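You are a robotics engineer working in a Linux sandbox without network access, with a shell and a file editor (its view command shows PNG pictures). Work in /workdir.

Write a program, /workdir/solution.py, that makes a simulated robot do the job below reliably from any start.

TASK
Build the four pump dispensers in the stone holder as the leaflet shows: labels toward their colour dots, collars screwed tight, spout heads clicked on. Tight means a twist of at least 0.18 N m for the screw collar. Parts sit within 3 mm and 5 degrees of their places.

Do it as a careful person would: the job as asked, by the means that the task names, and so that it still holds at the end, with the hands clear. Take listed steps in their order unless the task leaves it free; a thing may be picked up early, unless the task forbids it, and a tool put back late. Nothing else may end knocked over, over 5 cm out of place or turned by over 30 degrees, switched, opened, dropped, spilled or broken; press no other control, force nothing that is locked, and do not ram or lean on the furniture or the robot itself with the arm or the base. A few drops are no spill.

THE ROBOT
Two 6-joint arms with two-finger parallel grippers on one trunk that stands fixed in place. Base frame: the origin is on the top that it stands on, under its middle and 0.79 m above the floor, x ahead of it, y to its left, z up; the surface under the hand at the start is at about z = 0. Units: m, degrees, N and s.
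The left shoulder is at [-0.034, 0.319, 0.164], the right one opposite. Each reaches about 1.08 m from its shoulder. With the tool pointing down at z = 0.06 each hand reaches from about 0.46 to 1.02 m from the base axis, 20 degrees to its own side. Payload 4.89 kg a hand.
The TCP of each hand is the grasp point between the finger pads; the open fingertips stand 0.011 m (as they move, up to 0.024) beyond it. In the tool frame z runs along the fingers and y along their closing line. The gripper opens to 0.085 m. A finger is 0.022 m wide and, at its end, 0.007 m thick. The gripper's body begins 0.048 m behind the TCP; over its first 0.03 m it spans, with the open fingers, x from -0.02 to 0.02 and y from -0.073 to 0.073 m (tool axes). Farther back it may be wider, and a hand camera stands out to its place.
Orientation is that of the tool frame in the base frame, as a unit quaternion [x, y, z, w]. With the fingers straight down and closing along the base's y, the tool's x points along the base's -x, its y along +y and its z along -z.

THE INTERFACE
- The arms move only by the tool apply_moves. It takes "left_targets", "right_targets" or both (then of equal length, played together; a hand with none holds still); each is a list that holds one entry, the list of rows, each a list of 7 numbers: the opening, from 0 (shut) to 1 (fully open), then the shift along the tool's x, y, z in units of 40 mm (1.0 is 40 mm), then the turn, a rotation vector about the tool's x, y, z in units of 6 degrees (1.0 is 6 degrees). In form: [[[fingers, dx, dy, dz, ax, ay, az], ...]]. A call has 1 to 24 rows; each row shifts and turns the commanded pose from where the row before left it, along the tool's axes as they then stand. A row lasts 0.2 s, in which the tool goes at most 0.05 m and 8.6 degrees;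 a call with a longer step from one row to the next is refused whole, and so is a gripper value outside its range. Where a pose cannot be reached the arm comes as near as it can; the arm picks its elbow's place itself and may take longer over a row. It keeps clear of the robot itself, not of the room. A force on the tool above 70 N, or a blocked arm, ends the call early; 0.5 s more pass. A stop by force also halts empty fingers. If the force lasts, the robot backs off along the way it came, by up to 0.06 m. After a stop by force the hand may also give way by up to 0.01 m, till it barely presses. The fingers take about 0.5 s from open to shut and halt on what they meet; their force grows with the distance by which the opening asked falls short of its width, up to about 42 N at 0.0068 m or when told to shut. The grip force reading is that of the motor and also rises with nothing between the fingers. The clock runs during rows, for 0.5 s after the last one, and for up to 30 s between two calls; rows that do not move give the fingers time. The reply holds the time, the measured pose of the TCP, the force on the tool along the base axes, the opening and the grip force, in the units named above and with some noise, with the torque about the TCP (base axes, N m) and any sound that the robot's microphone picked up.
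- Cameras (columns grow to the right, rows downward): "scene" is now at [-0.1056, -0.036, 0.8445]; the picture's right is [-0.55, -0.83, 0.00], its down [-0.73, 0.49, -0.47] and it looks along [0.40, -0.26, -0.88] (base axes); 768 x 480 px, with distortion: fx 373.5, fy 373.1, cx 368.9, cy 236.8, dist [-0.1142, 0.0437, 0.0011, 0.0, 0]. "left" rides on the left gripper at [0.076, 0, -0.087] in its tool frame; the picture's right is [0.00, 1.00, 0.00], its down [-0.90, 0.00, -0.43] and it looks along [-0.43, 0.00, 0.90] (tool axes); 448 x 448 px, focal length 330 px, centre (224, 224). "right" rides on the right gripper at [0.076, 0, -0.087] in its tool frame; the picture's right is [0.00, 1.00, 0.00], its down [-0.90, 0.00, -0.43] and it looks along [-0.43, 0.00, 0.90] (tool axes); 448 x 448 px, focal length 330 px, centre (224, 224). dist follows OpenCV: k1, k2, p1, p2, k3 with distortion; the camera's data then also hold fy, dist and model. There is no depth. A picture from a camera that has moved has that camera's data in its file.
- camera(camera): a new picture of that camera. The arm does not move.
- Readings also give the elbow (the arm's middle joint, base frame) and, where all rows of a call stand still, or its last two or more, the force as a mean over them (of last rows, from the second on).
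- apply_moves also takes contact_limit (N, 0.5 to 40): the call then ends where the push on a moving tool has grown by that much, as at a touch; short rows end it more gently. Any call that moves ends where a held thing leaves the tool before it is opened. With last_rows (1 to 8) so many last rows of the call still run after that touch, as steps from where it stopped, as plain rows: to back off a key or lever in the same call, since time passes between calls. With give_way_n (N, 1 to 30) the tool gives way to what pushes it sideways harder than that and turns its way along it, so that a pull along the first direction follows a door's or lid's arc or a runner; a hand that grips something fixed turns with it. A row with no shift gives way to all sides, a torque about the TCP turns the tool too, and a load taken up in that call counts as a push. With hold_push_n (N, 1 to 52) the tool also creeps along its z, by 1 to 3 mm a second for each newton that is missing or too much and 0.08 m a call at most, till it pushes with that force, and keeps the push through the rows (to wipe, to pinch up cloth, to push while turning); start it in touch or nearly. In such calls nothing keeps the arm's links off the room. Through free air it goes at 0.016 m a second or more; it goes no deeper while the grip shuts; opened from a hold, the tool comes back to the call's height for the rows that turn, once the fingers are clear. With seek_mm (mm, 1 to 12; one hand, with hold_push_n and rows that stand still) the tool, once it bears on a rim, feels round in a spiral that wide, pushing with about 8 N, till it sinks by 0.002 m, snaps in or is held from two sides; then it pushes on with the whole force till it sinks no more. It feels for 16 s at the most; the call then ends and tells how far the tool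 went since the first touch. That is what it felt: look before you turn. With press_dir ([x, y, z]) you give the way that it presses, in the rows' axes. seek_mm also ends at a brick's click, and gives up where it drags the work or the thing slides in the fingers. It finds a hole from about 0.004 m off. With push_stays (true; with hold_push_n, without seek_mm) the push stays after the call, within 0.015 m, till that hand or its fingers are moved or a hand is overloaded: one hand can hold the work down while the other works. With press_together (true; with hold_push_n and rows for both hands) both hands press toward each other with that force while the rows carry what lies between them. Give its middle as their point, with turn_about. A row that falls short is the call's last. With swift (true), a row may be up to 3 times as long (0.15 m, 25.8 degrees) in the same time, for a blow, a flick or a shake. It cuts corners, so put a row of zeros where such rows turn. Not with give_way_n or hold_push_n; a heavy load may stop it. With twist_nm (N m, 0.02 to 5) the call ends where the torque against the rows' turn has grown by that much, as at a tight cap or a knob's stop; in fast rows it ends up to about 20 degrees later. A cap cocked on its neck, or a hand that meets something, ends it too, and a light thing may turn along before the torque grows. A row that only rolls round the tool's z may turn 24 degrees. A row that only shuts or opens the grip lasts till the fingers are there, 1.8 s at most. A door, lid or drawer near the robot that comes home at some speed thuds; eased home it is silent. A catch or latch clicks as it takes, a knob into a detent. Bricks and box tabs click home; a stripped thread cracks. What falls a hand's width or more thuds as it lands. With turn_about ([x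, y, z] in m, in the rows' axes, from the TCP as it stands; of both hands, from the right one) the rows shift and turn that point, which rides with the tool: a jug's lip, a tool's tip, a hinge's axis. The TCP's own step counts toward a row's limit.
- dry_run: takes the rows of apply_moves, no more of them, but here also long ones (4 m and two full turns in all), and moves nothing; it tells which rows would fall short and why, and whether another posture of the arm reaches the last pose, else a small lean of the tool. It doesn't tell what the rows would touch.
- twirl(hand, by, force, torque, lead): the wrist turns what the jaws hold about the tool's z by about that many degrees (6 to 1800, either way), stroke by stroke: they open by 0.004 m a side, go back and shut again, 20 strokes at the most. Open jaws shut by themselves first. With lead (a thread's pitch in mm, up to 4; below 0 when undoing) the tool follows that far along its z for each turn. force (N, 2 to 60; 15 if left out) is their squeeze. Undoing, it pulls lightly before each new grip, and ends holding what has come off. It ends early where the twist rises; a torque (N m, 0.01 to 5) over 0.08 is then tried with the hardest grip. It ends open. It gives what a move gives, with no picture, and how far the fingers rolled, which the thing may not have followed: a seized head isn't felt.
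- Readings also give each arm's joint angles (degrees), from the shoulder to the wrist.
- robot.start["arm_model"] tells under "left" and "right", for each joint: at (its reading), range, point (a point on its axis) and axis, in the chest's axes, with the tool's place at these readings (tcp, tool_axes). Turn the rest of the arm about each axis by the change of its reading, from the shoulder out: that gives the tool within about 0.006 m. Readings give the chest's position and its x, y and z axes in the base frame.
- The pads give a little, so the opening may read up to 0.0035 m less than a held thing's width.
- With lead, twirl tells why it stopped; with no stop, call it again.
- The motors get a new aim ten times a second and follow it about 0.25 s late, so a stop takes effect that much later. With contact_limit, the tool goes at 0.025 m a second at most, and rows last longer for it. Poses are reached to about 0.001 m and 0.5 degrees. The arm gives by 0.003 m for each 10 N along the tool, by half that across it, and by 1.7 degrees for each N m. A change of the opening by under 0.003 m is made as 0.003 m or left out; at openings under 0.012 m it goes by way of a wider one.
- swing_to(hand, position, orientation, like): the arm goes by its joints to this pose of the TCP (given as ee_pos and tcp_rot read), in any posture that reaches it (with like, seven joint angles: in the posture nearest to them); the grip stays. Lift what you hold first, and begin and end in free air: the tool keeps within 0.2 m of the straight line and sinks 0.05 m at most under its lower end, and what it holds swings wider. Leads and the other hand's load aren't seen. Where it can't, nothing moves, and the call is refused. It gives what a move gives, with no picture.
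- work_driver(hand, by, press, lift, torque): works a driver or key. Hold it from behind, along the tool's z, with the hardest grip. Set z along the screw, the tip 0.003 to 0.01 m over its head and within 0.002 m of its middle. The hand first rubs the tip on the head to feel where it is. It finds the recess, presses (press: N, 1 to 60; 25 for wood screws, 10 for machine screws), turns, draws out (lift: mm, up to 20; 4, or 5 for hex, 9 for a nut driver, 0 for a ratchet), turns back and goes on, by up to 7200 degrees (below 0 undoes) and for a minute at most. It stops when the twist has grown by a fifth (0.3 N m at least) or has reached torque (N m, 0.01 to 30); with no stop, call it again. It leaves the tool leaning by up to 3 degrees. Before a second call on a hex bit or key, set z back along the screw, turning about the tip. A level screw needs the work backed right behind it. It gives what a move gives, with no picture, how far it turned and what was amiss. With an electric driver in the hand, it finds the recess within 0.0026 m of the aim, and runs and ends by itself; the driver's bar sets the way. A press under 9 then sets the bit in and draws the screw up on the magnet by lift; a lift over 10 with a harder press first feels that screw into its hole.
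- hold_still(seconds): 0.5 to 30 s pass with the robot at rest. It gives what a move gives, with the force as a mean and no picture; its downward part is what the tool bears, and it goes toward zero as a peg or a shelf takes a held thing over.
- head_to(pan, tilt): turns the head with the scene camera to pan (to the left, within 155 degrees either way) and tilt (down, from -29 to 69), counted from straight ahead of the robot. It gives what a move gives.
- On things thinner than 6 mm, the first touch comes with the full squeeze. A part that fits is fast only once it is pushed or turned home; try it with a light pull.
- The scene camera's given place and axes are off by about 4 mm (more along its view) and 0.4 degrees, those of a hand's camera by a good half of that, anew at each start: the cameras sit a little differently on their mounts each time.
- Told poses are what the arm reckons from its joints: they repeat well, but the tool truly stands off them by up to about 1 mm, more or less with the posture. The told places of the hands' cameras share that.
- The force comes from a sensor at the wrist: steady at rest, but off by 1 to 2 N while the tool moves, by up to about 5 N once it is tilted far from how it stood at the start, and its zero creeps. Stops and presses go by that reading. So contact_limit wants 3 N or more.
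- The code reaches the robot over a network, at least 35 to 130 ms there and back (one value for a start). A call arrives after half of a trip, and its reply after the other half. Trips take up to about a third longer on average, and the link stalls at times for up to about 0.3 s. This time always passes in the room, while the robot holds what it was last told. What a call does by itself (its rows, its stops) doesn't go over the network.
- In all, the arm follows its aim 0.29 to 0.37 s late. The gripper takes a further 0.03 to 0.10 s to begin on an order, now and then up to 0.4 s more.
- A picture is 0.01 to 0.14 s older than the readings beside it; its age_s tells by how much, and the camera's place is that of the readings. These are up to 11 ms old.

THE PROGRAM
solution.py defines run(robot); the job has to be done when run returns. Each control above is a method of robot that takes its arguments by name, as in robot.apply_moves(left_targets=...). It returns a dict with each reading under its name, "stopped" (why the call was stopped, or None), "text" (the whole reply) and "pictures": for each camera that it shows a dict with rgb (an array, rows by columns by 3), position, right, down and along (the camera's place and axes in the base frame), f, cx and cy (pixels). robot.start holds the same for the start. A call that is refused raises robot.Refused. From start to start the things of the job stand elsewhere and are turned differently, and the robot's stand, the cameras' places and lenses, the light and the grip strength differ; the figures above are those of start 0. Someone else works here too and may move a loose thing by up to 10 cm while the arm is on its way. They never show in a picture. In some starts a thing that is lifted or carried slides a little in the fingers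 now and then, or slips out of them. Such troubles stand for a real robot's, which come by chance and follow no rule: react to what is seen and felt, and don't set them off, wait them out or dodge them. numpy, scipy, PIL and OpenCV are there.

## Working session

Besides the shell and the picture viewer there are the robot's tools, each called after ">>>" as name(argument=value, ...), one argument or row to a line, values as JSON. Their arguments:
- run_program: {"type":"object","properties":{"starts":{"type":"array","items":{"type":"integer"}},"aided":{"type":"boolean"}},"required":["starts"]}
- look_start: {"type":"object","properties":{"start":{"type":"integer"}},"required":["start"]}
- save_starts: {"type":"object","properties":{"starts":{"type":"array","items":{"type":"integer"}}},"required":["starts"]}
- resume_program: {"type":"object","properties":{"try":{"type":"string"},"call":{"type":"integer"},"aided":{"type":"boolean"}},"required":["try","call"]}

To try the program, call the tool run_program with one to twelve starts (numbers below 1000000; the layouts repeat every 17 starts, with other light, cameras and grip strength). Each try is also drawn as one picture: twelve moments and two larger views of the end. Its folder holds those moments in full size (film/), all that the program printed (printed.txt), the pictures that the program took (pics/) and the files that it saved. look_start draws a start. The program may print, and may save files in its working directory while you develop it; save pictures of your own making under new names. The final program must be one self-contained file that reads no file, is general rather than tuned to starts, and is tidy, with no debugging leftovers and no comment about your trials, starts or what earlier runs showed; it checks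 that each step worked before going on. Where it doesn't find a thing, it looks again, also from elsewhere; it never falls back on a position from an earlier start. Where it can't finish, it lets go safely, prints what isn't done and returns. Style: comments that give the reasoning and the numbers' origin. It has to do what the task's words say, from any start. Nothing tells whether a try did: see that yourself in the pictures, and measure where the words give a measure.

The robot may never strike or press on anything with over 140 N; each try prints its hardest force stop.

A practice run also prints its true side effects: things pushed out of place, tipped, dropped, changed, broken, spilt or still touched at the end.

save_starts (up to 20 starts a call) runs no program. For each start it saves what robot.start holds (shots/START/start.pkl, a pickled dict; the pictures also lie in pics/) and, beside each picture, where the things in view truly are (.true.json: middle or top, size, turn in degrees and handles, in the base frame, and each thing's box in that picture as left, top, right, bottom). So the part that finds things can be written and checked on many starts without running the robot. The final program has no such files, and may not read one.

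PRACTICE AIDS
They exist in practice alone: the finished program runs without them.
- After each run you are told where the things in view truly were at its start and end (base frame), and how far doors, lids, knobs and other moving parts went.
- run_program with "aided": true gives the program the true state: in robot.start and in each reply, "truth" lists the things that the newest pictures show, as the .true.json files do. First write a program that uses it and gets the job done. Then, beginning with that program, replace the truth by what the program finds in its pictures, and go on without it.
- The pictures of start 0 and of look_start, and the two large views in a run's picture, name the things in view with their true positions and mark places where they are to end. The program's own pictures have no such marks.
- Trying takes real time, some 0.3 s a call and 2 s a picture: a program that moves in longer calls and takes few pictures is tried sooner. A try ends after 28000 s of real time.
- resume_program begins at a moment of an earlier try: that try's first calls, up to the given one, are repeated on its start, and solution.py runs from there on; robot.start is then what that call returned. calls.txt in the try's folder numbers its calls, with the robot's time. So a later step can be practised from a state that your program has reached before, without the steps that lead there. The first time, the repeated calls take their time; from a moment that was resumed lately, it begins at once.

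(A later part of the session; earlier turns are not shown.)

```bash
cd /workdir && ls && wc -l src/* solution.py && cat src/b_room*
```

```text
__pycache__
dev
pics
runs
shots
solution.py
src
src_v1
src_v2
src_v3
src_v4
src_v5
src_v6
src_v7
src_v8
start0
tmp
   164 src/a_geometry.py
   250 src/b_room.py
   223 src/c_things.py
   492 src/d_eyes.py
   480 src/e_job.py
   521 src/f_steps.py
  2130 solution.py
  4260 total


# ---------------------------------------------------------------------------------------------
# The room, as far as the arms must keep off it, and paths through it.
# ---------------------------------------------------------------------------------------------
def block(middle, half_x, half_y, top, yaw=0.0, corner=0.0, bottom=-1.0):
    """An upright prism with rounded corners."""
    return (middle[0], middle[1], np.cos(np.radians(yaw)), np.sin(np.radians(yaw)),
            half_x, half_y, corner, bottom, top)


def post(middle, radius, top, bottom=-1.0):
    return block(middle, radius, radius, top, corner=radius, bottom=bottom)


def distances(points, blocks):
    """Signed distance from each point to the nearest of the blocks."""
    if not len(blocks):
        return np.ones(points.shape[:-1])
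    x, y, c, s, half_x, half_y, corner, bottom, top = np.array(blocks, np.float32).T[..., None]
    outside = lambda a, b: (np.sqrt(np.maximum(a, 0) ** 2 + np.maximum(b, 0) ** 2)
                            + np.minimum(np.maximum(a, b), 0))
    nearest = []
    batches = points.size * len(blocks) // 60000 + 1   # each fits the processor's cache
    for px, py, z in np.array_split(points.reshape(-1, 3).T.astype(np.float32, "C"), batches, 1):
        dx, dy = px - x, py - y
        a, b = abs(c * dx + s * dy) - half_x + corner, abs(c * dy - s * dx) - half_y + corner
        nearest.append(outside(outside(a, b) - corner, np.maximum(bottom - z, z - top)).min(0))
    return np.concatenate(nearest).reshape(points.shape[:-1])


def gaps(centres, radii, other_centres, other_radii):
    """The narrowest gap between two sets of balls."""
    squares = ((centres ** 2).sum(-1)[..., None] + (other_centres ** 2).sum(-1)[..., None, :]
               - 2 * centres @ transposed(other_centres))
    return (np.sqrt(np.maximum(squares, 0)) - radii[:, None] - other_radii).min((-1, -2))


# The far side of the bench holds the leaflet, which leans back from x = 0.47 m, and other
# people's bottles, up to 0.27 m high; the wall comes at 0.69 m. All of it is taken as one stair.
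BACKDROP = [block((x + 1, 0), 1, 3, top) for x, top in
            ((0.475, 0.06), (0.505, 0.21), (0.550, 0.285), (0.660, 2.0))]
RIM = 0.016       # clears the rim of a tray
CLUTTER = 0.055   # trays, the rack, a brush, a pack of wipes: only fingers go lower than this
CEILING = 0.115   # no loose part is higher, wherever somebody may have put it since we looked
# Out of the other arm's way: the left arm over its own side, the right one upright and turned back.
PARKED = {"left": np.array([-8.0, -20, 110, 90, 90, 0]), "right": np.array([160.0, 5, 25, 30, 90, 0])}
OTHER = {"left": "right", "right": "left"}


class Room:
    def __init__(self, scene_camera, arms):
        self.arms = arms
        # The robot refuses to come nearer than about 0.1 m to the axis of a base.
        self.bases = {hand: [post(SHOULDER @ m, 0.100, 0.12), post(SHOULDER @ m, 0.088, 0.245)]
                      for hand, m in MIRROR.items()}
        self.fixed = BACKDROP + [post((0, 0), 0.055, 0.17)]
        for t in np.linspace(0, 1, 6):   # the mast, up to the scene camera
            p = (1 - t) * np.array([-0.02, 0, 0.22]) + t * scene_camera
            self.fixed.append(post(p, 0.05 + 0.02 * t, p[2] + 0.08, p[2] - 0.08))
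        self.random = np.random.default_rng(0)

    def all_fixed(self):
        return self.fixed + sum(self.bases.values(), [])

    def leeway(self, hand, q, tool_balls, blocks, other_q, level=CEILING):
        """By how much (m) each posture clears everything, beyond the margins; below 0 it is out.
        All stays above the level; in close work, under the ceiling, the fingers may go lower."""
        shape, q, close = np.shape(q)[:-1], np.reshape(q, (-1, 6)), level < CEILING
        with np.errstate(invalid="ignore"):
            valid = np.all((q >= JOINT_MIN) & (q <= JOINT_MAX), -1)
        result, q = np.full(len(q), -1.0), q[valid]
        centres, radii = robot_balls(hand, q, tool_balls)
        link = np.append(LINK_OF_BALL, np.full(len(tool_balls), len(LINKS)))
        finger = np.isin(np.arange(len(link)), len(LINK_OF_BALL) + np.arange(FINGER_BALLS))
        shoulder, upper, fore, wrist, tool = link < 2, link < 3, link == 4, link > 4, link == len(LINKS)
        margin = np.where(shoulder, 0.003, np.where(finger, 0.0015, 0.006) if close else 0.012)
        reaching = finger & close
        floor = np.where(shoulder | reaching, -1, level)
        other = robot_balls(OTHER[hand], other_q, hand_balls(0.085))
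        # With the wrist over the base's own offset circle, the base would have to whip round.
        corners = forward(hand, q)[0]
        off_axis = np.linalg.norm((corners[:, 6] - corners[:, 0])[:, :2], axis=-1)
        # Where the robot has held the arm back from its own body, stay 15 degrees away.
        off_refused = abs(q[:, None] - self.arms[hand].refused).max(-1).min(-1, initial=180)
        result[valid] = np.min([
            (distances(centres, blocks) - radii - margin).min(-1),
            (distances(centres[:, ~reaching], self.fixed) - radii[~reaching] - 0.003).min(-1),
            (distances(centres, self.bases[OTHER[hand]]) - radii - 0.001).min(-1),
            (distances(centres[:, wrist], self.bases[hand]) - radii[wrist] - 0.003).min(-1),
            (centres[..., 2] - radii - floor).min(-1),
            gaps(centres, radii, *other) - 0.025,
            gaps(centres[:, wrist], radii[wrist], centres[:, upper], radii[upper]) - 0.022,
            gaps(centres[:, tool], radii[tool], centres[:, fore], radii[fore]) - 0.010,
            off_axis - 0.160, 0.0005 * (off_refused - 15)], 0)
        return result.reshape(shape)

    def path(self, hand, start, goal, tool_balls, blocks, other_q):
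        """Postures from start to goal with clear joint-linear moves between them, or None."""
        leeway = lambda q: self.leeway(hand, q, tool_balls, blocks, other_q)
        # An arm that stands a little too near something may still leave.
        allowed = max(min(leeway(start), 0) - 0.002, -0.05)
        length = lambda a, b: np.abs((b - a) * [0.8, 0.8, 0.5, 0.3, 0.3, 0.1]).sum(-1)

        def clear(a, b):
            way = np.linspace(a, b, int(length(a, b) / 1.2) + 2)   # steps of about 0.02 m
            need = allowed * np.clip(1 - length(start, way) / 15, 0, 1) - 0.002
            return all((leeway(way[part]) >= need[part]).all() for part in (np.s_[::5], np.s_[:]))

        if clear(start, goal):
            return [start, goal]
        # The shoulder housing turns with the base: what stands in its way bars every path.
        housing = robot_balls(hand, np.linspace(start, goal, 60), tool_balls)[0][:, LINK_OF_BALL.searchsorted(1) - 1]
        if (distances(housing, blocks) < LINK_RADII[0]).any():
            return None
        # Try random stops on the way, the least roundabout first, and stops with the arm drawn in.
        vias = start + self.random.uniform(-0.1, 1.1, (300, 1)) * (goal - start)
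        change = self.random.normal(0, 1, (300, 3)) * [12, 25, 35] * self.random.uniform(0.2, 1, (300, 1))
        vias[:, :3] += change
        vias[:, 3] += change[:, 1] + change[:, 2]   # keeps the tool's lean
        vias[:, 5] = start[5] + self.random.uniform(0, 1, 300) * (goal[5] - start[5])
        vias = vias[leeway(vias) > 0.005]
        vias = list(vias[np.argsort(length(start, vias) + length(vias, goal))])
        drawn_in = [np.array([q[0], -24, 54, 30, 90, 0]) for q in (start, goal)]
        from_start, to_goal = [], []
        for batch in (vias[:12], drawn_in, vias[12:60]):
            pairs = []
            for via in batch:
                first, last = clear(start, via), clear(via, goal)
                if first and last:
                    return [start, via, goal]
                pairs += [(via, b) for b in to_goal if first] + [(a, via) for a in from_start if last]
                from_start += [via] * first
                to_goal += [via] * last
            pairs.sort(key=lambda w: length(start, w[0]) + length(*w) + length(w[1], goal))
            for a, b in pairs[:40]:
                if clear(a, b):
                    return [start, a, b, goal]
        return None


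class Arm:
    """One arm: its readings and its simple moves."""
    FULL = 0.085   # the gripper's widest opening

    def __init__(self, robot, hand):
        self.robot, self.hand = robot, hand
        self.opening = self.FULL          # as last asked
        self.load = None                  # the thing in the fingers, in the tool's frame
        self.refused = np.zeros((0, 6))   # postures from which it would not go on
        self.read(robot.start)

    def read(self, reply):
        reading = lambda name: np.array(reply[f"{self.hand}_{name}"], float)
        self.p, self.axes = reading("ee_pos"), Rotation.from_quat(reading("tcp_rot")).as_matrix()
        self.q = np.delete(reading("joint angles"), 2)   # the third of the seven is a dummy
        self.width, self.reply = float(reading("gripper_width")), reply

    def rows(self, points, axes, opening=None):
        """Rows that lead from the measured pose through these poses."""
        points, axes = np.vstack([self.p, points]), np.concatenate([[self.axes], axes])
        back = transposed(axes[:-1])
        shifts = apply(back, np.diff(points, axis=0)) / 0.04
        turns = Rotation.from_matrix(back @ axes[1:]).as_rotvec(degrees=True) / 6
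        fingers = np.full(len(shifts), (self.opening if opening is None else opening) / self.FULL)
        return np.column_stack([fingers, shifts, turns]).tolist()

    def still(self, count=1, opening=None):
        return [[(self.opening if opening is None else opening) / self.FULL] + [0.0] * 6] * count

    def play(self, rows, **options):
        self.opening = rows[-1][0] * self.FULL
        self.read(self.robot.apply_moves(**{f"{self.hand}_targets": [rows]}, **options))
        if "would meet" in self.reply["text"]:
            self.refused = np.vstack([self.refused, self.q])

    def grip(self, opening):
        self.play(self.still(1, opening))
        return self.width

    def stopped(self):
        """Whether the last move was cut short; if the load has left the fingers, says so instead."""
        stop = bool(self.reply["stopped"])
        # Fingers that have begun to close may yet have it by a thinner part; a pump's stem is 8 mm.
        if self.load and self.width < GRIP[self.load.kind][0] - 0.003 and self.grip(0) < 0.004:
            lost, self.load = self.load.carried_by(self.p, self.axes), None
            raise Missing(lost, f"a {lost.kind} slipped out of the fingers")
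        return stop

    def rows_to(self, p, axes, step, opening=None):
        swing = Rotation.from_matrix(self.axes.T @ axes).as_rotvec()
        count = int(max(np.linalg.norm(p - self.p) / step, np.degrees(np.linalg.norm(swing)) / 7.5)) + 1
        t = np.arange(1, count + 1)[:, None] / count
        return self.rows(self.p + t * (p - self.p), self.axes @ Rotation.from_rotvec(t * swing).as_matrix(), opening)

    def move(self, rows):
        """Plays rows through free air, where nothing should stop them."""
        self.play(rows)
        if self.stopped():
            raise Trouble(f"the {self.hand} arm was stopped: {self.reply['stopped']}")

    def line(self, p, axes=None, step=0.035, opening=None):
        """Goes straight to a pose; the last row lets the arm, which lags, come to rest."""
        rows = self.rows_to(p, self.axes if axes is None else axes, step, opening) + self.still(1, opening)
        for i in range(0, len(rows), 24):
            self.move(rows[i:i + 24])

    def feel(self, p, axes, force, opening=None):
        """Goes slowly toward a pose; tells whether it met this force on the way."""
        step = max(0.005, np.linalg.norm(p - self.p) / 22)
        self.play(self.rows_to(p, axes, step, opening) + self.still(1, opening), contact_limit=force)
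        return self.stopped()

    def approach(self, p, axes, opening=None):
        """Goes down among things to a pose, ready to stop at a touch, and takes out what error is left."""
        for _ in range(2):
            if self.feel(p, axes, 8, opening):
                raise Trouble(f"the {self.hand} hand met something on its way down")
            error = np.linalg.norm(self.p - p)
            if error < 0.003:
                if error > 0.0004:
                    self.line(p, axes)
                return
        raise Trouble(f"the {self.hand} arm does not get where it should")

    def seek(self, force):
        """Bearing on a rim, feels round for the hole and pushes down into it."""
        self.play(self.still(2), hold_push_n=force, seek_mm=3, press_dir=(-UP @ self.axes).tolist())
        self.stopped()

    def follow(self, path, opening=None):
        """Follows joint-linear moves by rows of at most 0.04 m and 7.5 degrees."""
        way = np.concatenate([np.linspace(a, b, 100) for a, b in zip(path, path[1:])])
        corners, axes = forward(self.hand, way)
        shift = np.linalg.norm(np.diff(corners[:, 7], axis=0), axis=-1)
        swing = np.degrees(Rotation.from_matrix(transposed(axes[:-1]) @ axes[1:]).magnitude())
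        done = np.append(0, np.cumsum(np.maximum(shift / 0.04, swing / 7.5) + 1e-6))
        marks = np.append(np.linspace(0, done[-1], int(done[-1]) + 2)[1:], done[-1])   # the last twice: to rest
        corners, axes = forward(self.hand, np.column_stack([np.interp(marks, done, q) for q in way.T]))
        for i in range(0, len(marks), 24):
            self.move(self.rows(corners[i:i + 24, 7], axes[i:i + 24], opening))

    def twirl(self, **options):
        self.read(self.robot.twirl(hand=self.hand, **options))
        self.opening = self.width

    def swing(self, q):
        corners, axes = forward(self.hand, q)
        self.read(self.robot.swing_to(hand=self.hand, position=corners[7].tolist(), like=np.insert(q, 2, 0).tolist(),
                                      orientation=Rotation.from_matrix(axes).as_quat().tolist()))
```

```bash
cd /workdir && cat src/a_geometry.py src/c_things.py
```

```text
"""Builds four pump dispensers in a stone holder.

The hand cameras find the holder and the parts by the edges of their shapes. One arm works while the
other is parked. In the leaflet's order go in the bottles, each with its label toward the dot of its
colour, the pumps, the collars, which are screwed on till the wrist feels the twist, and the heads,
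which are pushed on till they snap. Every part is measured just before it is taken, again in the
fingers, and looked for in its place afterwards; one that was moved or has fallen is found anew.
"""
import copy
import functools

import cv2
import numpy as np
from scipy.ndimage import maximum_filter, minimum_filter
from scipy.optimize import linear_sum_assignment
from scipy.spatial.transform import Rotation

UP = np.array([0.0, 0.0, 1.0])


class Trouble(Exception):
    """A step did not work out as it should."""


class Missing(Trouble):
    """A part is no longer where it was thought to be."""

    def __init__(self, thing, text):
        super().__init__(text)
        self.thing = thing


def turn(axis, degrees):
    """Rotation matrices about "x", "y" or "z", one for each of the angles."""
    i, j = {"x": (1, 2), "y": (2, 0), "z": (0, 1)}[axis]
    angle = np.radians(degrees)
    m = np.zeros(np.shape(angle) + (3, 3))
    m[..., 3 - i - j, 3 - i - j] = 1
    m[..., i, i] = m[..., j, j] = np.cos(angle)
    m[..., j, i] = np.sin(angle)
    m[..., i, j] = -m[..., j, i]
    return m


def wrap(degrees, period=360):
    return (degrees + period / 2) % period - period / 2


def bearing(v):
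    return np.degrees(np.arctan2(v[..., 1], v[..., 0]))


def unit(v):
    return v / np.maximum(np.linalg.norm(v, axis=-1, keepdims=True), 1e-12)


def transposed(m):
    return np.swapaxes(m, -1, -2)


def apply(m, v):
    return (m @ np.asarray(v, float)[..., None])[..., 0]


def grid(*axes):
    """All combinations of the given values, as one flat array for each axis."""
    return [a.ravel() for a in np.meshgrid(*axes, indexing="ij")]


# ---------------------------------------------------------------------------------------------
# The arms. Lengths and joint ranges are those of robot.start["arm_model"]. The left arm is the
# mirror image of the right one. Joints: base, shoulder, elbow and three of the wrist (degrees).
# ---------------------------------------------------------------------------------------------
SHOULDER = np.array([0.06, -0.42, 0.164])   # where the right arm's first two axes cross
UPPER_ARM, FOREARM, WRIST, TOOL = 0.425, 0.392, 0.100, 0.242
UPPER_SIDE, FORE_SIDE, WRIST_SIDE = 0.138, 0.007, 0.134   # offsets from the arm's plane
# The joint ranges, less a few degrees. The elbow and the second wrist joint also stay off their
# straight positions, where small steps of the tool would ask for large ones of the joints.
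JOINT_MIN = np.array([-166, -92, 12, -60, 25, -171])
JOINT_MAX = np.array([166, 108, 160, 268, 155, 171])
DOWN = np.diag([-1.0, 1.0, -1.0])
MIRROR = {"right": np.eye(3), "left": np.diag([1.0, -1.0, 1.0])}


def pointing(heading, lean=0.0):
    """The tool pointing down with its camera toward heading; with lean the wrist falls back,
    away from the camera's side. The fingers always close along a level line."""
    return turn("z", heading - 180.0) @ DOWN @ turn("y", lean)


def forward(hand, q):
    """The corners of the arm from the shoulder to the TCP, and the tool's axes."""
    q = np.asarray(q, float)
    side = np.array([0.0, 1.0, 0.0])
    pitch = turn("y", q[..., 1] + q[..., 2] - q[..., 3])
    axes = pitch @ turn("x", 90 - q[..., 4]) @ DOWN @ turn("z", q[..., 5])
    elbow = UPPER_ARM * turn("y", q[..., 1])[..., 2]
    wrist = elbow + FOREARM * turn("y", q[..., 1] + q[..., 2])[..., 2]
    centre = wrist + WRIST_SIDE * side + WRIST * pitch[..., 0]
    corners = np.stack([0 * elbow, 0 * elbow + UPPER_SIDE * side, elbow + UPPER_SIDE * side,
                        elbow + FORE_SIDE * side, wrist + FORE_SIDE * side,
                        wrist + WRIST_SIDE * side, centre, centre + TOOL * axes[..., 2]], -2)
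    base, m = turn("z", q[..., 0]), MIRROR[hand]
    return (corners @ transposed(base) + SHOULDER) @ m, m @ base @ axes @ m


def inverse(hand, p, axes):
    """The elbow-up joint angles for these tool poses; NaN where there are none."""
    m = MIRROR[hand]
    p, axes = np.asarray(p, float) @ m, m @ axes @ m
    centre = p - TOOL * axes[..., 2] - SHOULDER
    with np.errstate(invalid="ignore", divide="ignore"):
        q0 = bearing(centre) - np.degrees(np.arcsin(WRIST_SIDE / np.hypot(centre[..., 0], centre[..., 1])))
        back = turn("z", -q0)
        centre, axes = apply(back, centre), back @ axes
        roll = np.degrees(np.arcsin(axes[..., 1, 2]))
        pitch = np.degrees(np.arctan2(-axes[..., 0, 2], -axes[..., 2, 2]))
        q5 = bearing((transposed(turn("y", pitch) @ turn("x", roll) @ DOWN) @ axes)[..., 0])
        wrist = centre - WRIST * turn("y", pitch)[..., 0]
        bend = np.arccos((wrist[..., 0] ** 2 + wrist[..., 2] ** 2 - UPPER_ARM ** 2 - FOREARM ** 2)
                         / (2 * UPPER_ARM * FOREARM))
    q1 = np.degrees(np.arctan2(wrist[..., 0], wrist[..., 2])
                    - np.arctan2(FOREARM * np.sin(bend), UPPER_ARM + FOREARM * np.cos(bend)))
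    q2 = np.degrees(bend)
    return np.stack([wrap(q0), q1, q2, wrap(q1 + q2 - pitch - 104) + 104, 90 - roll, q5], -1)


def fingertip(width):
    """How far the fingertips stand beyond the TCP: they swing on 60 mm links, from the given
    0.011 m when open to 0.024 m when nearly shut."""
    return np.sqrt(0.060 ** 2 - (width / 2 - 0.005) ** 2) - 0.0358


def hand_balls(width):
    """Balls (x, y, z, radius; tool frame) that cover a hand: the two fingers first."""
    tip, half = fingertip(width), width / 2
    finger = [(x, half + 0.004, tip - 0.004, 0.004) for x in (-0.007, 0, 0.007)]
    finger += [(x, half + 0.006, tip - 0.015, 0.006) for x in (-0.005, 0.005)]
    finger += [(0, half + 0.010, tip - 0.030, 0.011), (0, half + 0.016, tip - 0.048, 0.017)]
    knuckle = [(0, 0.042 + half / 3, -0.066, 0.020), (0, 0.022, -0.070, 0.022)]
    mirrored = lambda balls: balls + [(x, -y, z, r) for x, y, z, r in balls]
    body = [(0, 0, -0.100, 0.040), (0, 0, -0.135, 0.040), (-0.040, 0, -0.095, 0.026),
            (0.050, 0, -0.110, 0.015), (0.082, 0, -0.100, 0.024)]   # the last: bracket and camera
    return np.array(mirrored(finger) + mirrored(knuckle) + body)


FINGER_BALLS = 14
# Balls along the links: from corner, to corner, radius, places between the two corners.
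LINKS = [(0, 1, 0.062, (0.5, 0.96)),                        # shoulder housing
         (1, 2, 0.063, (-0.047,)),                          # its heel, 0.02 m past the axis
         (1, 2, 0.055, np.linspace(0.1, 0.9, 8)),           # upper arm
         (2, 3, 0.064, (0, 0.5, 1)),                        # elbow
         (3, 4, 0.045, np.linspace(0.12, 0.9, 9)),          # forearm
         (4, 5, 0.048, (0, 0.5, 1)), (5, 6, 0.048, (-0.2, 0.5, 1)), (6, 7, 0.045, (-0.1, 0.17, 0.33))]
LINK_OF_BALL = np.array([k for k, link in enumerate(LINKS) for _ in link[3]])
LINK_RADII = np.array([LINKS[k][2] for k in LINK_OF_BALL])
LINK_WEIGHTS = np.array([(1 - t) * np.eye(8)[a] + t * np.eye(8)[b] for a, b, _, ts in LINKS for t in ts])


def robot_balls(hand, q, tool_balls):
    """Centres (for each posture) and radii of the balls that cover an arm and its hand."""
    corners, axes = forward(hand, q)
    at_tool = corners[..., 7:, :] + tool_balls[:, :3] @ transposed(axes)
    return np.concatenate([LINK_WEIGHTS @ corners, at_tool], -2), np.append(LINK_RADII, tool_balls[:, 3])


# ---------------------------------------------------------------------------------------------
# The parts of the set, as measured in close pictures (m). Each has its origin in the middle of
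# its foot, z up, and its front (dots, label, spout) toward its own -y.
# ---------------------------------------------------------------------------------------------
POCKET_X = (-0.102, -0.034, 0.034, 0.102)
POCKET_FLOOR, HOLDER_TOP, DOT_Y = 0.010, 0.032, -0.033
LABEL_MIDDLE, LABEL_HALF = np.array([0, -0.022, 0.0475]), np.array([0.016, 0, 0.0185])   # on a bottle
HEIGHT = {"holder": HOLDER_TOP, "bottle": 0.093, "pump": 0.102, "collar": 0.017, "head": 0.020}
# Height of a part's foot over the bottle's foot when it is home.
HOME = {"bottle": 0.0, "pump": 0.023, "collar": 0.081, "head": 0.1125}
UNSCREWED = 0.0085                             # how much higher a collar lies before it is screwed on
STEPS = ("bottle", "pump", "collar", "head")   # the leaflet's order
ROUND, SMALL = ("pump", "collar"), ("collar", "head")
# Width between the pads, opening to come down with, and the height over the part's foot that the
# pads stay above: a bottle is held by its upper body, a pump by the boss over its flange.
GRIP = {"bottle": (0.044, 0.060, 0.048), "pump": (0.0135, 0.034, 0.0735),
        "collar": (0.030, 0.046, 0.003), "head": (0.020, 0.036, 0.003)}
WHOLE, NECK, BODY, SPOUT = np.s_[:], np.s_[2:], np.s_[:-1], np.s_[-1:]   # pieces of a bottle's or head's shape
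TRAY = 0.006                                   # height of a tray's floor
AXIS = (0, 0)


def ring(radius, z, middle=AXIS):
    """A circle on a level face: a hole's rim or a dot."""
    return post(middle, radius, z, z), "t"


# Each shape is a list of blocks, with those of their edges that show in a picture:
# t the top rim, o only so much of it as is outline, b the bottom rim, s the outline of the sides.
SHAPES = {
    "holder": [(block(AXIS, 0.140, 0.043, HOLDER_TOP, 0, 0.005, 0), "t")]
              + [(block((x, 0), 0.0246, 0.0246, HOLDER_TOP, 0, 0.008, HOLDER_TOP), "t") for x in POCKET_X]
              + [ring(0.0058, HOLDER_TOP, (x, DOT_Y)) for x in POCKET_X],
    "bottle": [(block(AXIS, 0.0218, 0.0218, 0.074, 0, 0.0058, 0), "bs"),
               (block(AXIS, 0.0211, 0.0211, 0.076, 0, 0.007, 0.074), "o"),
               (post(AXIS, 0.0111, 0.093, 0.076), "ts"), ring(0.0089, 0.093)],
    "pump": [(post(AXIS, 0.0025, 0.036, 0), "bs"), (post(AXIS, 0.005, 0.0455, 0.036), ""),        # tube, cone
             (post(AXIS, 0.0074, 0.0693, 0.0455), "bs"), (post(AXIS, 0.0116, 0.072, 0.0693), "tb"),   # body, flange
             (post(AXIS, 0.0067, 0.0826, 0.072), "os"),                                           # boss
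             (post(AXIS, 0.004, 0.100, 0.0826), "s"), (post(AXIS, 0.0033, 0.1017, 0.100), "o")],  # stem
    "collar": [(post(AXIS, 0.0151, 0.0142, 0), "obs"), (post(AXIS, 0.01425, 0.017, 0.0142), "t"),
               ring(0.0073, 0.017), ring(0.012, 0)],
    "head": [(post(AXIS, 0.0099, 0.019, 0.001), "s"), (post(AXIS, 0.0091, 0.020, 0.019), "t"),
             (post(AXIS, 0.0091, 0.001, 0), "b"), ring(0.0045, 0),
             (block((0, -0.0197), 0.0036, 0.0102, 0.018, 0, 0.001, 0.0135), "obs")],
    # The light grey sides of the two open finger pads, in the tool's frame.
    "pads": [(block((0.011, y), 0.00005, 0.00255, 0.0078, 0, 0, -0.0263), "tbs") for y in (-0.04685, 0.04685)]}
# Balls (x, y, z, radius) that cover a part that is carried or lies on its side.
BALLS = {"bottle": [(x, y, z, 0.019) for x in (-0.008, 0.008) for y in (-0.008, 0.008) for z in (0.019, 0.05)],
         "pump": [(0, 0, 0.003, 0.003), (0, 0, 0.014, 0.005), (0, 0, 0.028, 0.006), (0, 0, 0.045, 0.009),
                  (0, 0, 0.065, 0.012)],
         "collar": [(0, 0, 0.015, 0.017)],
         "head": [(0, 0, 0.012, 0.012), (0, -0.022, 0.014, 0.009)]}


@functools.lru_cache(None)
def outline(solid):
    """Points around a block, a millimetre apart or 120 in all, the outward directions there, and
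    the closed line that they lie on."""
    x, y, _, _, half_x, half_y, corner, _, _ = solid
    angle = np.radians(np.add.outer([0, 90, 180, 270], np.linspace(0, 90, 10)).ravel())
    centres = np.repeat([[1, 1], [-1, 1], [-1, -1], [1, -1]], 10, 0) * [half_x - corner, half_y - corner]
    loop = centres + corner * np.column_stack([np.cos(angle), np.sin(angle)]) + [x, y]
    loop, angle = np.vstack([loop, loop[:1]]), np.append(angle, 2 * np.pi)
    length = np.append(0, np.cumsum(np.linalg.norm(np.diff(loop, axis=0), axis=1)))
    count = min(int(length[-1] / 0.001) + 1, 120)
    marks = (np.arange(count) + 0.5) * length[-1] / count
    angle, zero = np.interp(marks, length, angle), np.zeros(count)
    return (np.column_stack([np.interp(marks, length, c) for c in loop.T] + [zero]),
            np.column_stack([np.cos(angle), np.sin(angle), zero]), loop)


def pinch_depth(kind):
    """How far beyond the TCP the pads pinch a part: 6 mm from their tips."""
    return fingertip(GRIP[kind][0]) - 0.006


def hand_shape(width):
    """What the hand's camera sees of the fingers, in the tool's frame."""
    tip, half, shape = fingertip(width), width / 2, []
    for side in (-1, 1):
        shape += [(block((0, side * (half + 0.0037)), 0.011, 0.0037, tip - 0.001, 0, 0, tip - 0.0375), ""),
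                  (block((0, side * (half + 0.011)), 0.007, 0.004, tip - 0.009, 0, 0, tip - 0.040), ""),
                  (block((0, side * (half + 0.030)), 0.014, 0.026, tip - 0.039, 0, 0, -0.080), "")]
    return shape + [(block(AXIS, 0.020, 0.040, -0.054, 0, 0, -0.080), "")]


class Thing:
    def __init__(self, kind, p, yaw=0.0, axes=None):
        self.kind, self.p = kind, np.array(p, float)
        self.axes = turn("z", yaw) if axes is None else axes
        self.shape = SHAPES.get(kind)
        self.pocket = None                # of a part that is in the holder, or is to go there
        self.colour = None                # of a bottle
        self.faced = kind != "bottle"     # whether we know which side is its front
        self.fallen = False               # unless it plainly stands on the bench, a tray or the rack
        self.barred = ()                  # headings at which the fingers met something beside it
        self.score, self.count = 0.0, 0   # the share of its edge points that the pictures showed, of so many

    @property
    def yaw(self):
        return bearing(self.axes[:, 0])

    @property
    def upright(self):
        return self.axes[2, 2] > 0.97

    @property
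    def lying(self):
        """A stout part that only leans, by up to 40 degrees, can be taken like one that stands."""
        return abs(self.axes[2, 2]) < (0.97 if self.kind == "pump" else 0.77)

    @property
    def inverted(self):
        return self.axes[2, 2] < 0 and not self.lying

    @property
    def direction(self):
        """Its yaw if it stands; else the bearing of its axis, or of a bottle's most upright side."""
        if self.lying and self.kind == "bottle":
            return bearing(self.axes[:, abs(self.axes[2, :2]).argmin()]) + 90
        return bearing(self.axes[:, 2]) if self.lying else self.yaw

    @property
    def corners(self):
        return self.p + np.vstack([outline(b)[0] + z * UP for b, _ in SHAPES[self.kind] for z in b[7:]]) @ self.axes.T

    @property
    def floor(self):
        return self.corners[:, 2].min()

    @property
    def top(self):
        return self.corners[:, 2].max()

    @property
    def middle(self):
        return self.at(0, 0, HEIGHT.get(self.kind, 0) / 2)

    def at(self, x, y, z):
        return self.p + self.axes @ (x, y, z)

    def moved(self, p, axes):
        """A copy of this thing in another pose."""
        other = copy.copy(self)
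        other.p, other.axes = np.array(p, float), axes
        return other

    def piece(self, blocks):
        """A copy that has only this slice of its shape."""
        other = copy.copy(self)
        other.shape = SHAPES[self.kind][blocks]
        return other

    def turned(self, swing=np.eye(3), shift=0.0):
        """A copy, turned about its middle and shifted."""
        return self.moved(self.middle + shift + swing @ (self.p - self.middle), swing @ self.axes)

    def levelled(self):
        """A copy, tipped onto the nearest face that it can rest on."""
        up = self.axes[2]
        sides = np.vstack([np.eye(3)[:2], -np.eye(3)[:2]]) if self.kind == "bottle" else [unit(up * [1, 1, 0]), -UP]
        faces = np.vstack([UP, sides])[self.kind == "pump":]
        return self.turned(Rotation.align_vectors(UP, self.axes @ faces[(faces @ up).argmax()])[0].as_matrix())

    def carried_by(self, p, axes):
        """From a tool's frame to the room."""
        return self.moved(p + axes @ self.p, axes @ self.axes)

    def seen_from(self, p, axes):
        """From the room to a tool's frame."""
        return self.moved(axes.T @ (self.p - p), axes.T @ self.axes)

    def depth(self, points):
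        """How deep these points lie inside it; below 0 outside."""
        return -distances((points - self.p) @ self.axes, [b for b, _ in self.shape if b[8] > b[7]])

    def overlaps(self, other):
        """Whether the two would stand in one another."""
        return other.depth(np.array([self.middle, self.at(0, 0, 0.85 * HEIGHT[self.kind])])).max() > -0.005

    def blocks(self):
        """The room that it takes."""
        if not self.upright:
            balls = [(self.at(x, y, z), r) for x, y, z, r in BALLS[self.kind]]
            return [post(p, r, p[2] + r) for p, r in balls]
        return [block(self.at(x, y, 0), half_x, half_y, self.p[2] + top, self.yaw, corner, self.p[2] + bottom)
                for (x, y, _, _, half_x, half_y, corner, bottom, top), _ in self.shape if top > bottom]


def rest_poses(kind, fallen=False):
    """The ways in which a thing stands, or all those in which it may rest after a fall, with its
    middle over the origin. Its floor is put halfway between the bench and a tray."""
    # Tilt, turn about its own axis, height of its middle, and the turn after which it looks the same.
    ways = {"holder": [(0, 0, 0.013, 180)],
            "bottle": [(0, 0, 0.0465, 90), (90, 0, 0.022, 360)],
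            "pump": [(0, 0, 0.057, 1), (82.5, 0, 0.009, 360), (104, 0, 0.0165, 360)],   # on its tube or its stem
            "collar": [(0, 0, 0.0085, 1), (180, 0, 0.0085, 1), (90, 0, 0.015, 180)],
            "head": [(0, 0, 0.010, 360), (180, 0, 0.010, 360), (90, 78, 0.010, 360), (90, -78, 0.010, 360)]}[kind]
    poses = []
    for tilt, roll, height, span in ways if fallen else ways[:1]:
        for yaw in np.arange(0, span, 4 if kind == "holder" else 5 if kind == "pump" else 10):
            axes = turn("z", yaw) @ turn("x", tilt) @ turn("z", roll)
            poses.append(Thing(kind, (height + TRAY / 2) * UP - HEIGHT[kind] / 2 * axes[:, 2], axes=axes))
            poses[-1].fallen = fallen
            if kind == "pump" and tilt == 0:   # the rack hides its tube
                poses[-1].shape = SHAPES[kind][2:]
    return poses


def any_poses(kind):
    """A part turned every way, with its middle at the origin; a long one in finer steps."""
    count, rolls = {"bottle": (160, (0, 30, 60)), "pump": (400, (0,)),
                    "collar": (90, (0,)), "head": (50, range(0, 360, 30))}[kind]
    k, rolls = grid(np.arange(count), rolls)
    tilts = np.degrees(np.arccos(1 - 2 * k / (count - 1)))   # a spiral that covers the sphere evenly
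    poses = [Thing(kind, -HEIGHT[kind] / 2 * axes[:, 2], axes=axes)
             for axes in turn("z", 137.5 * k) @ turn("x", tilts) @ turn("z", rolls)]
    for pose in poses:
        pose.fallen = True
    return [pose for pose in poses if kind != "bottle" or pose.axes[2, 2] > -0.6]
```

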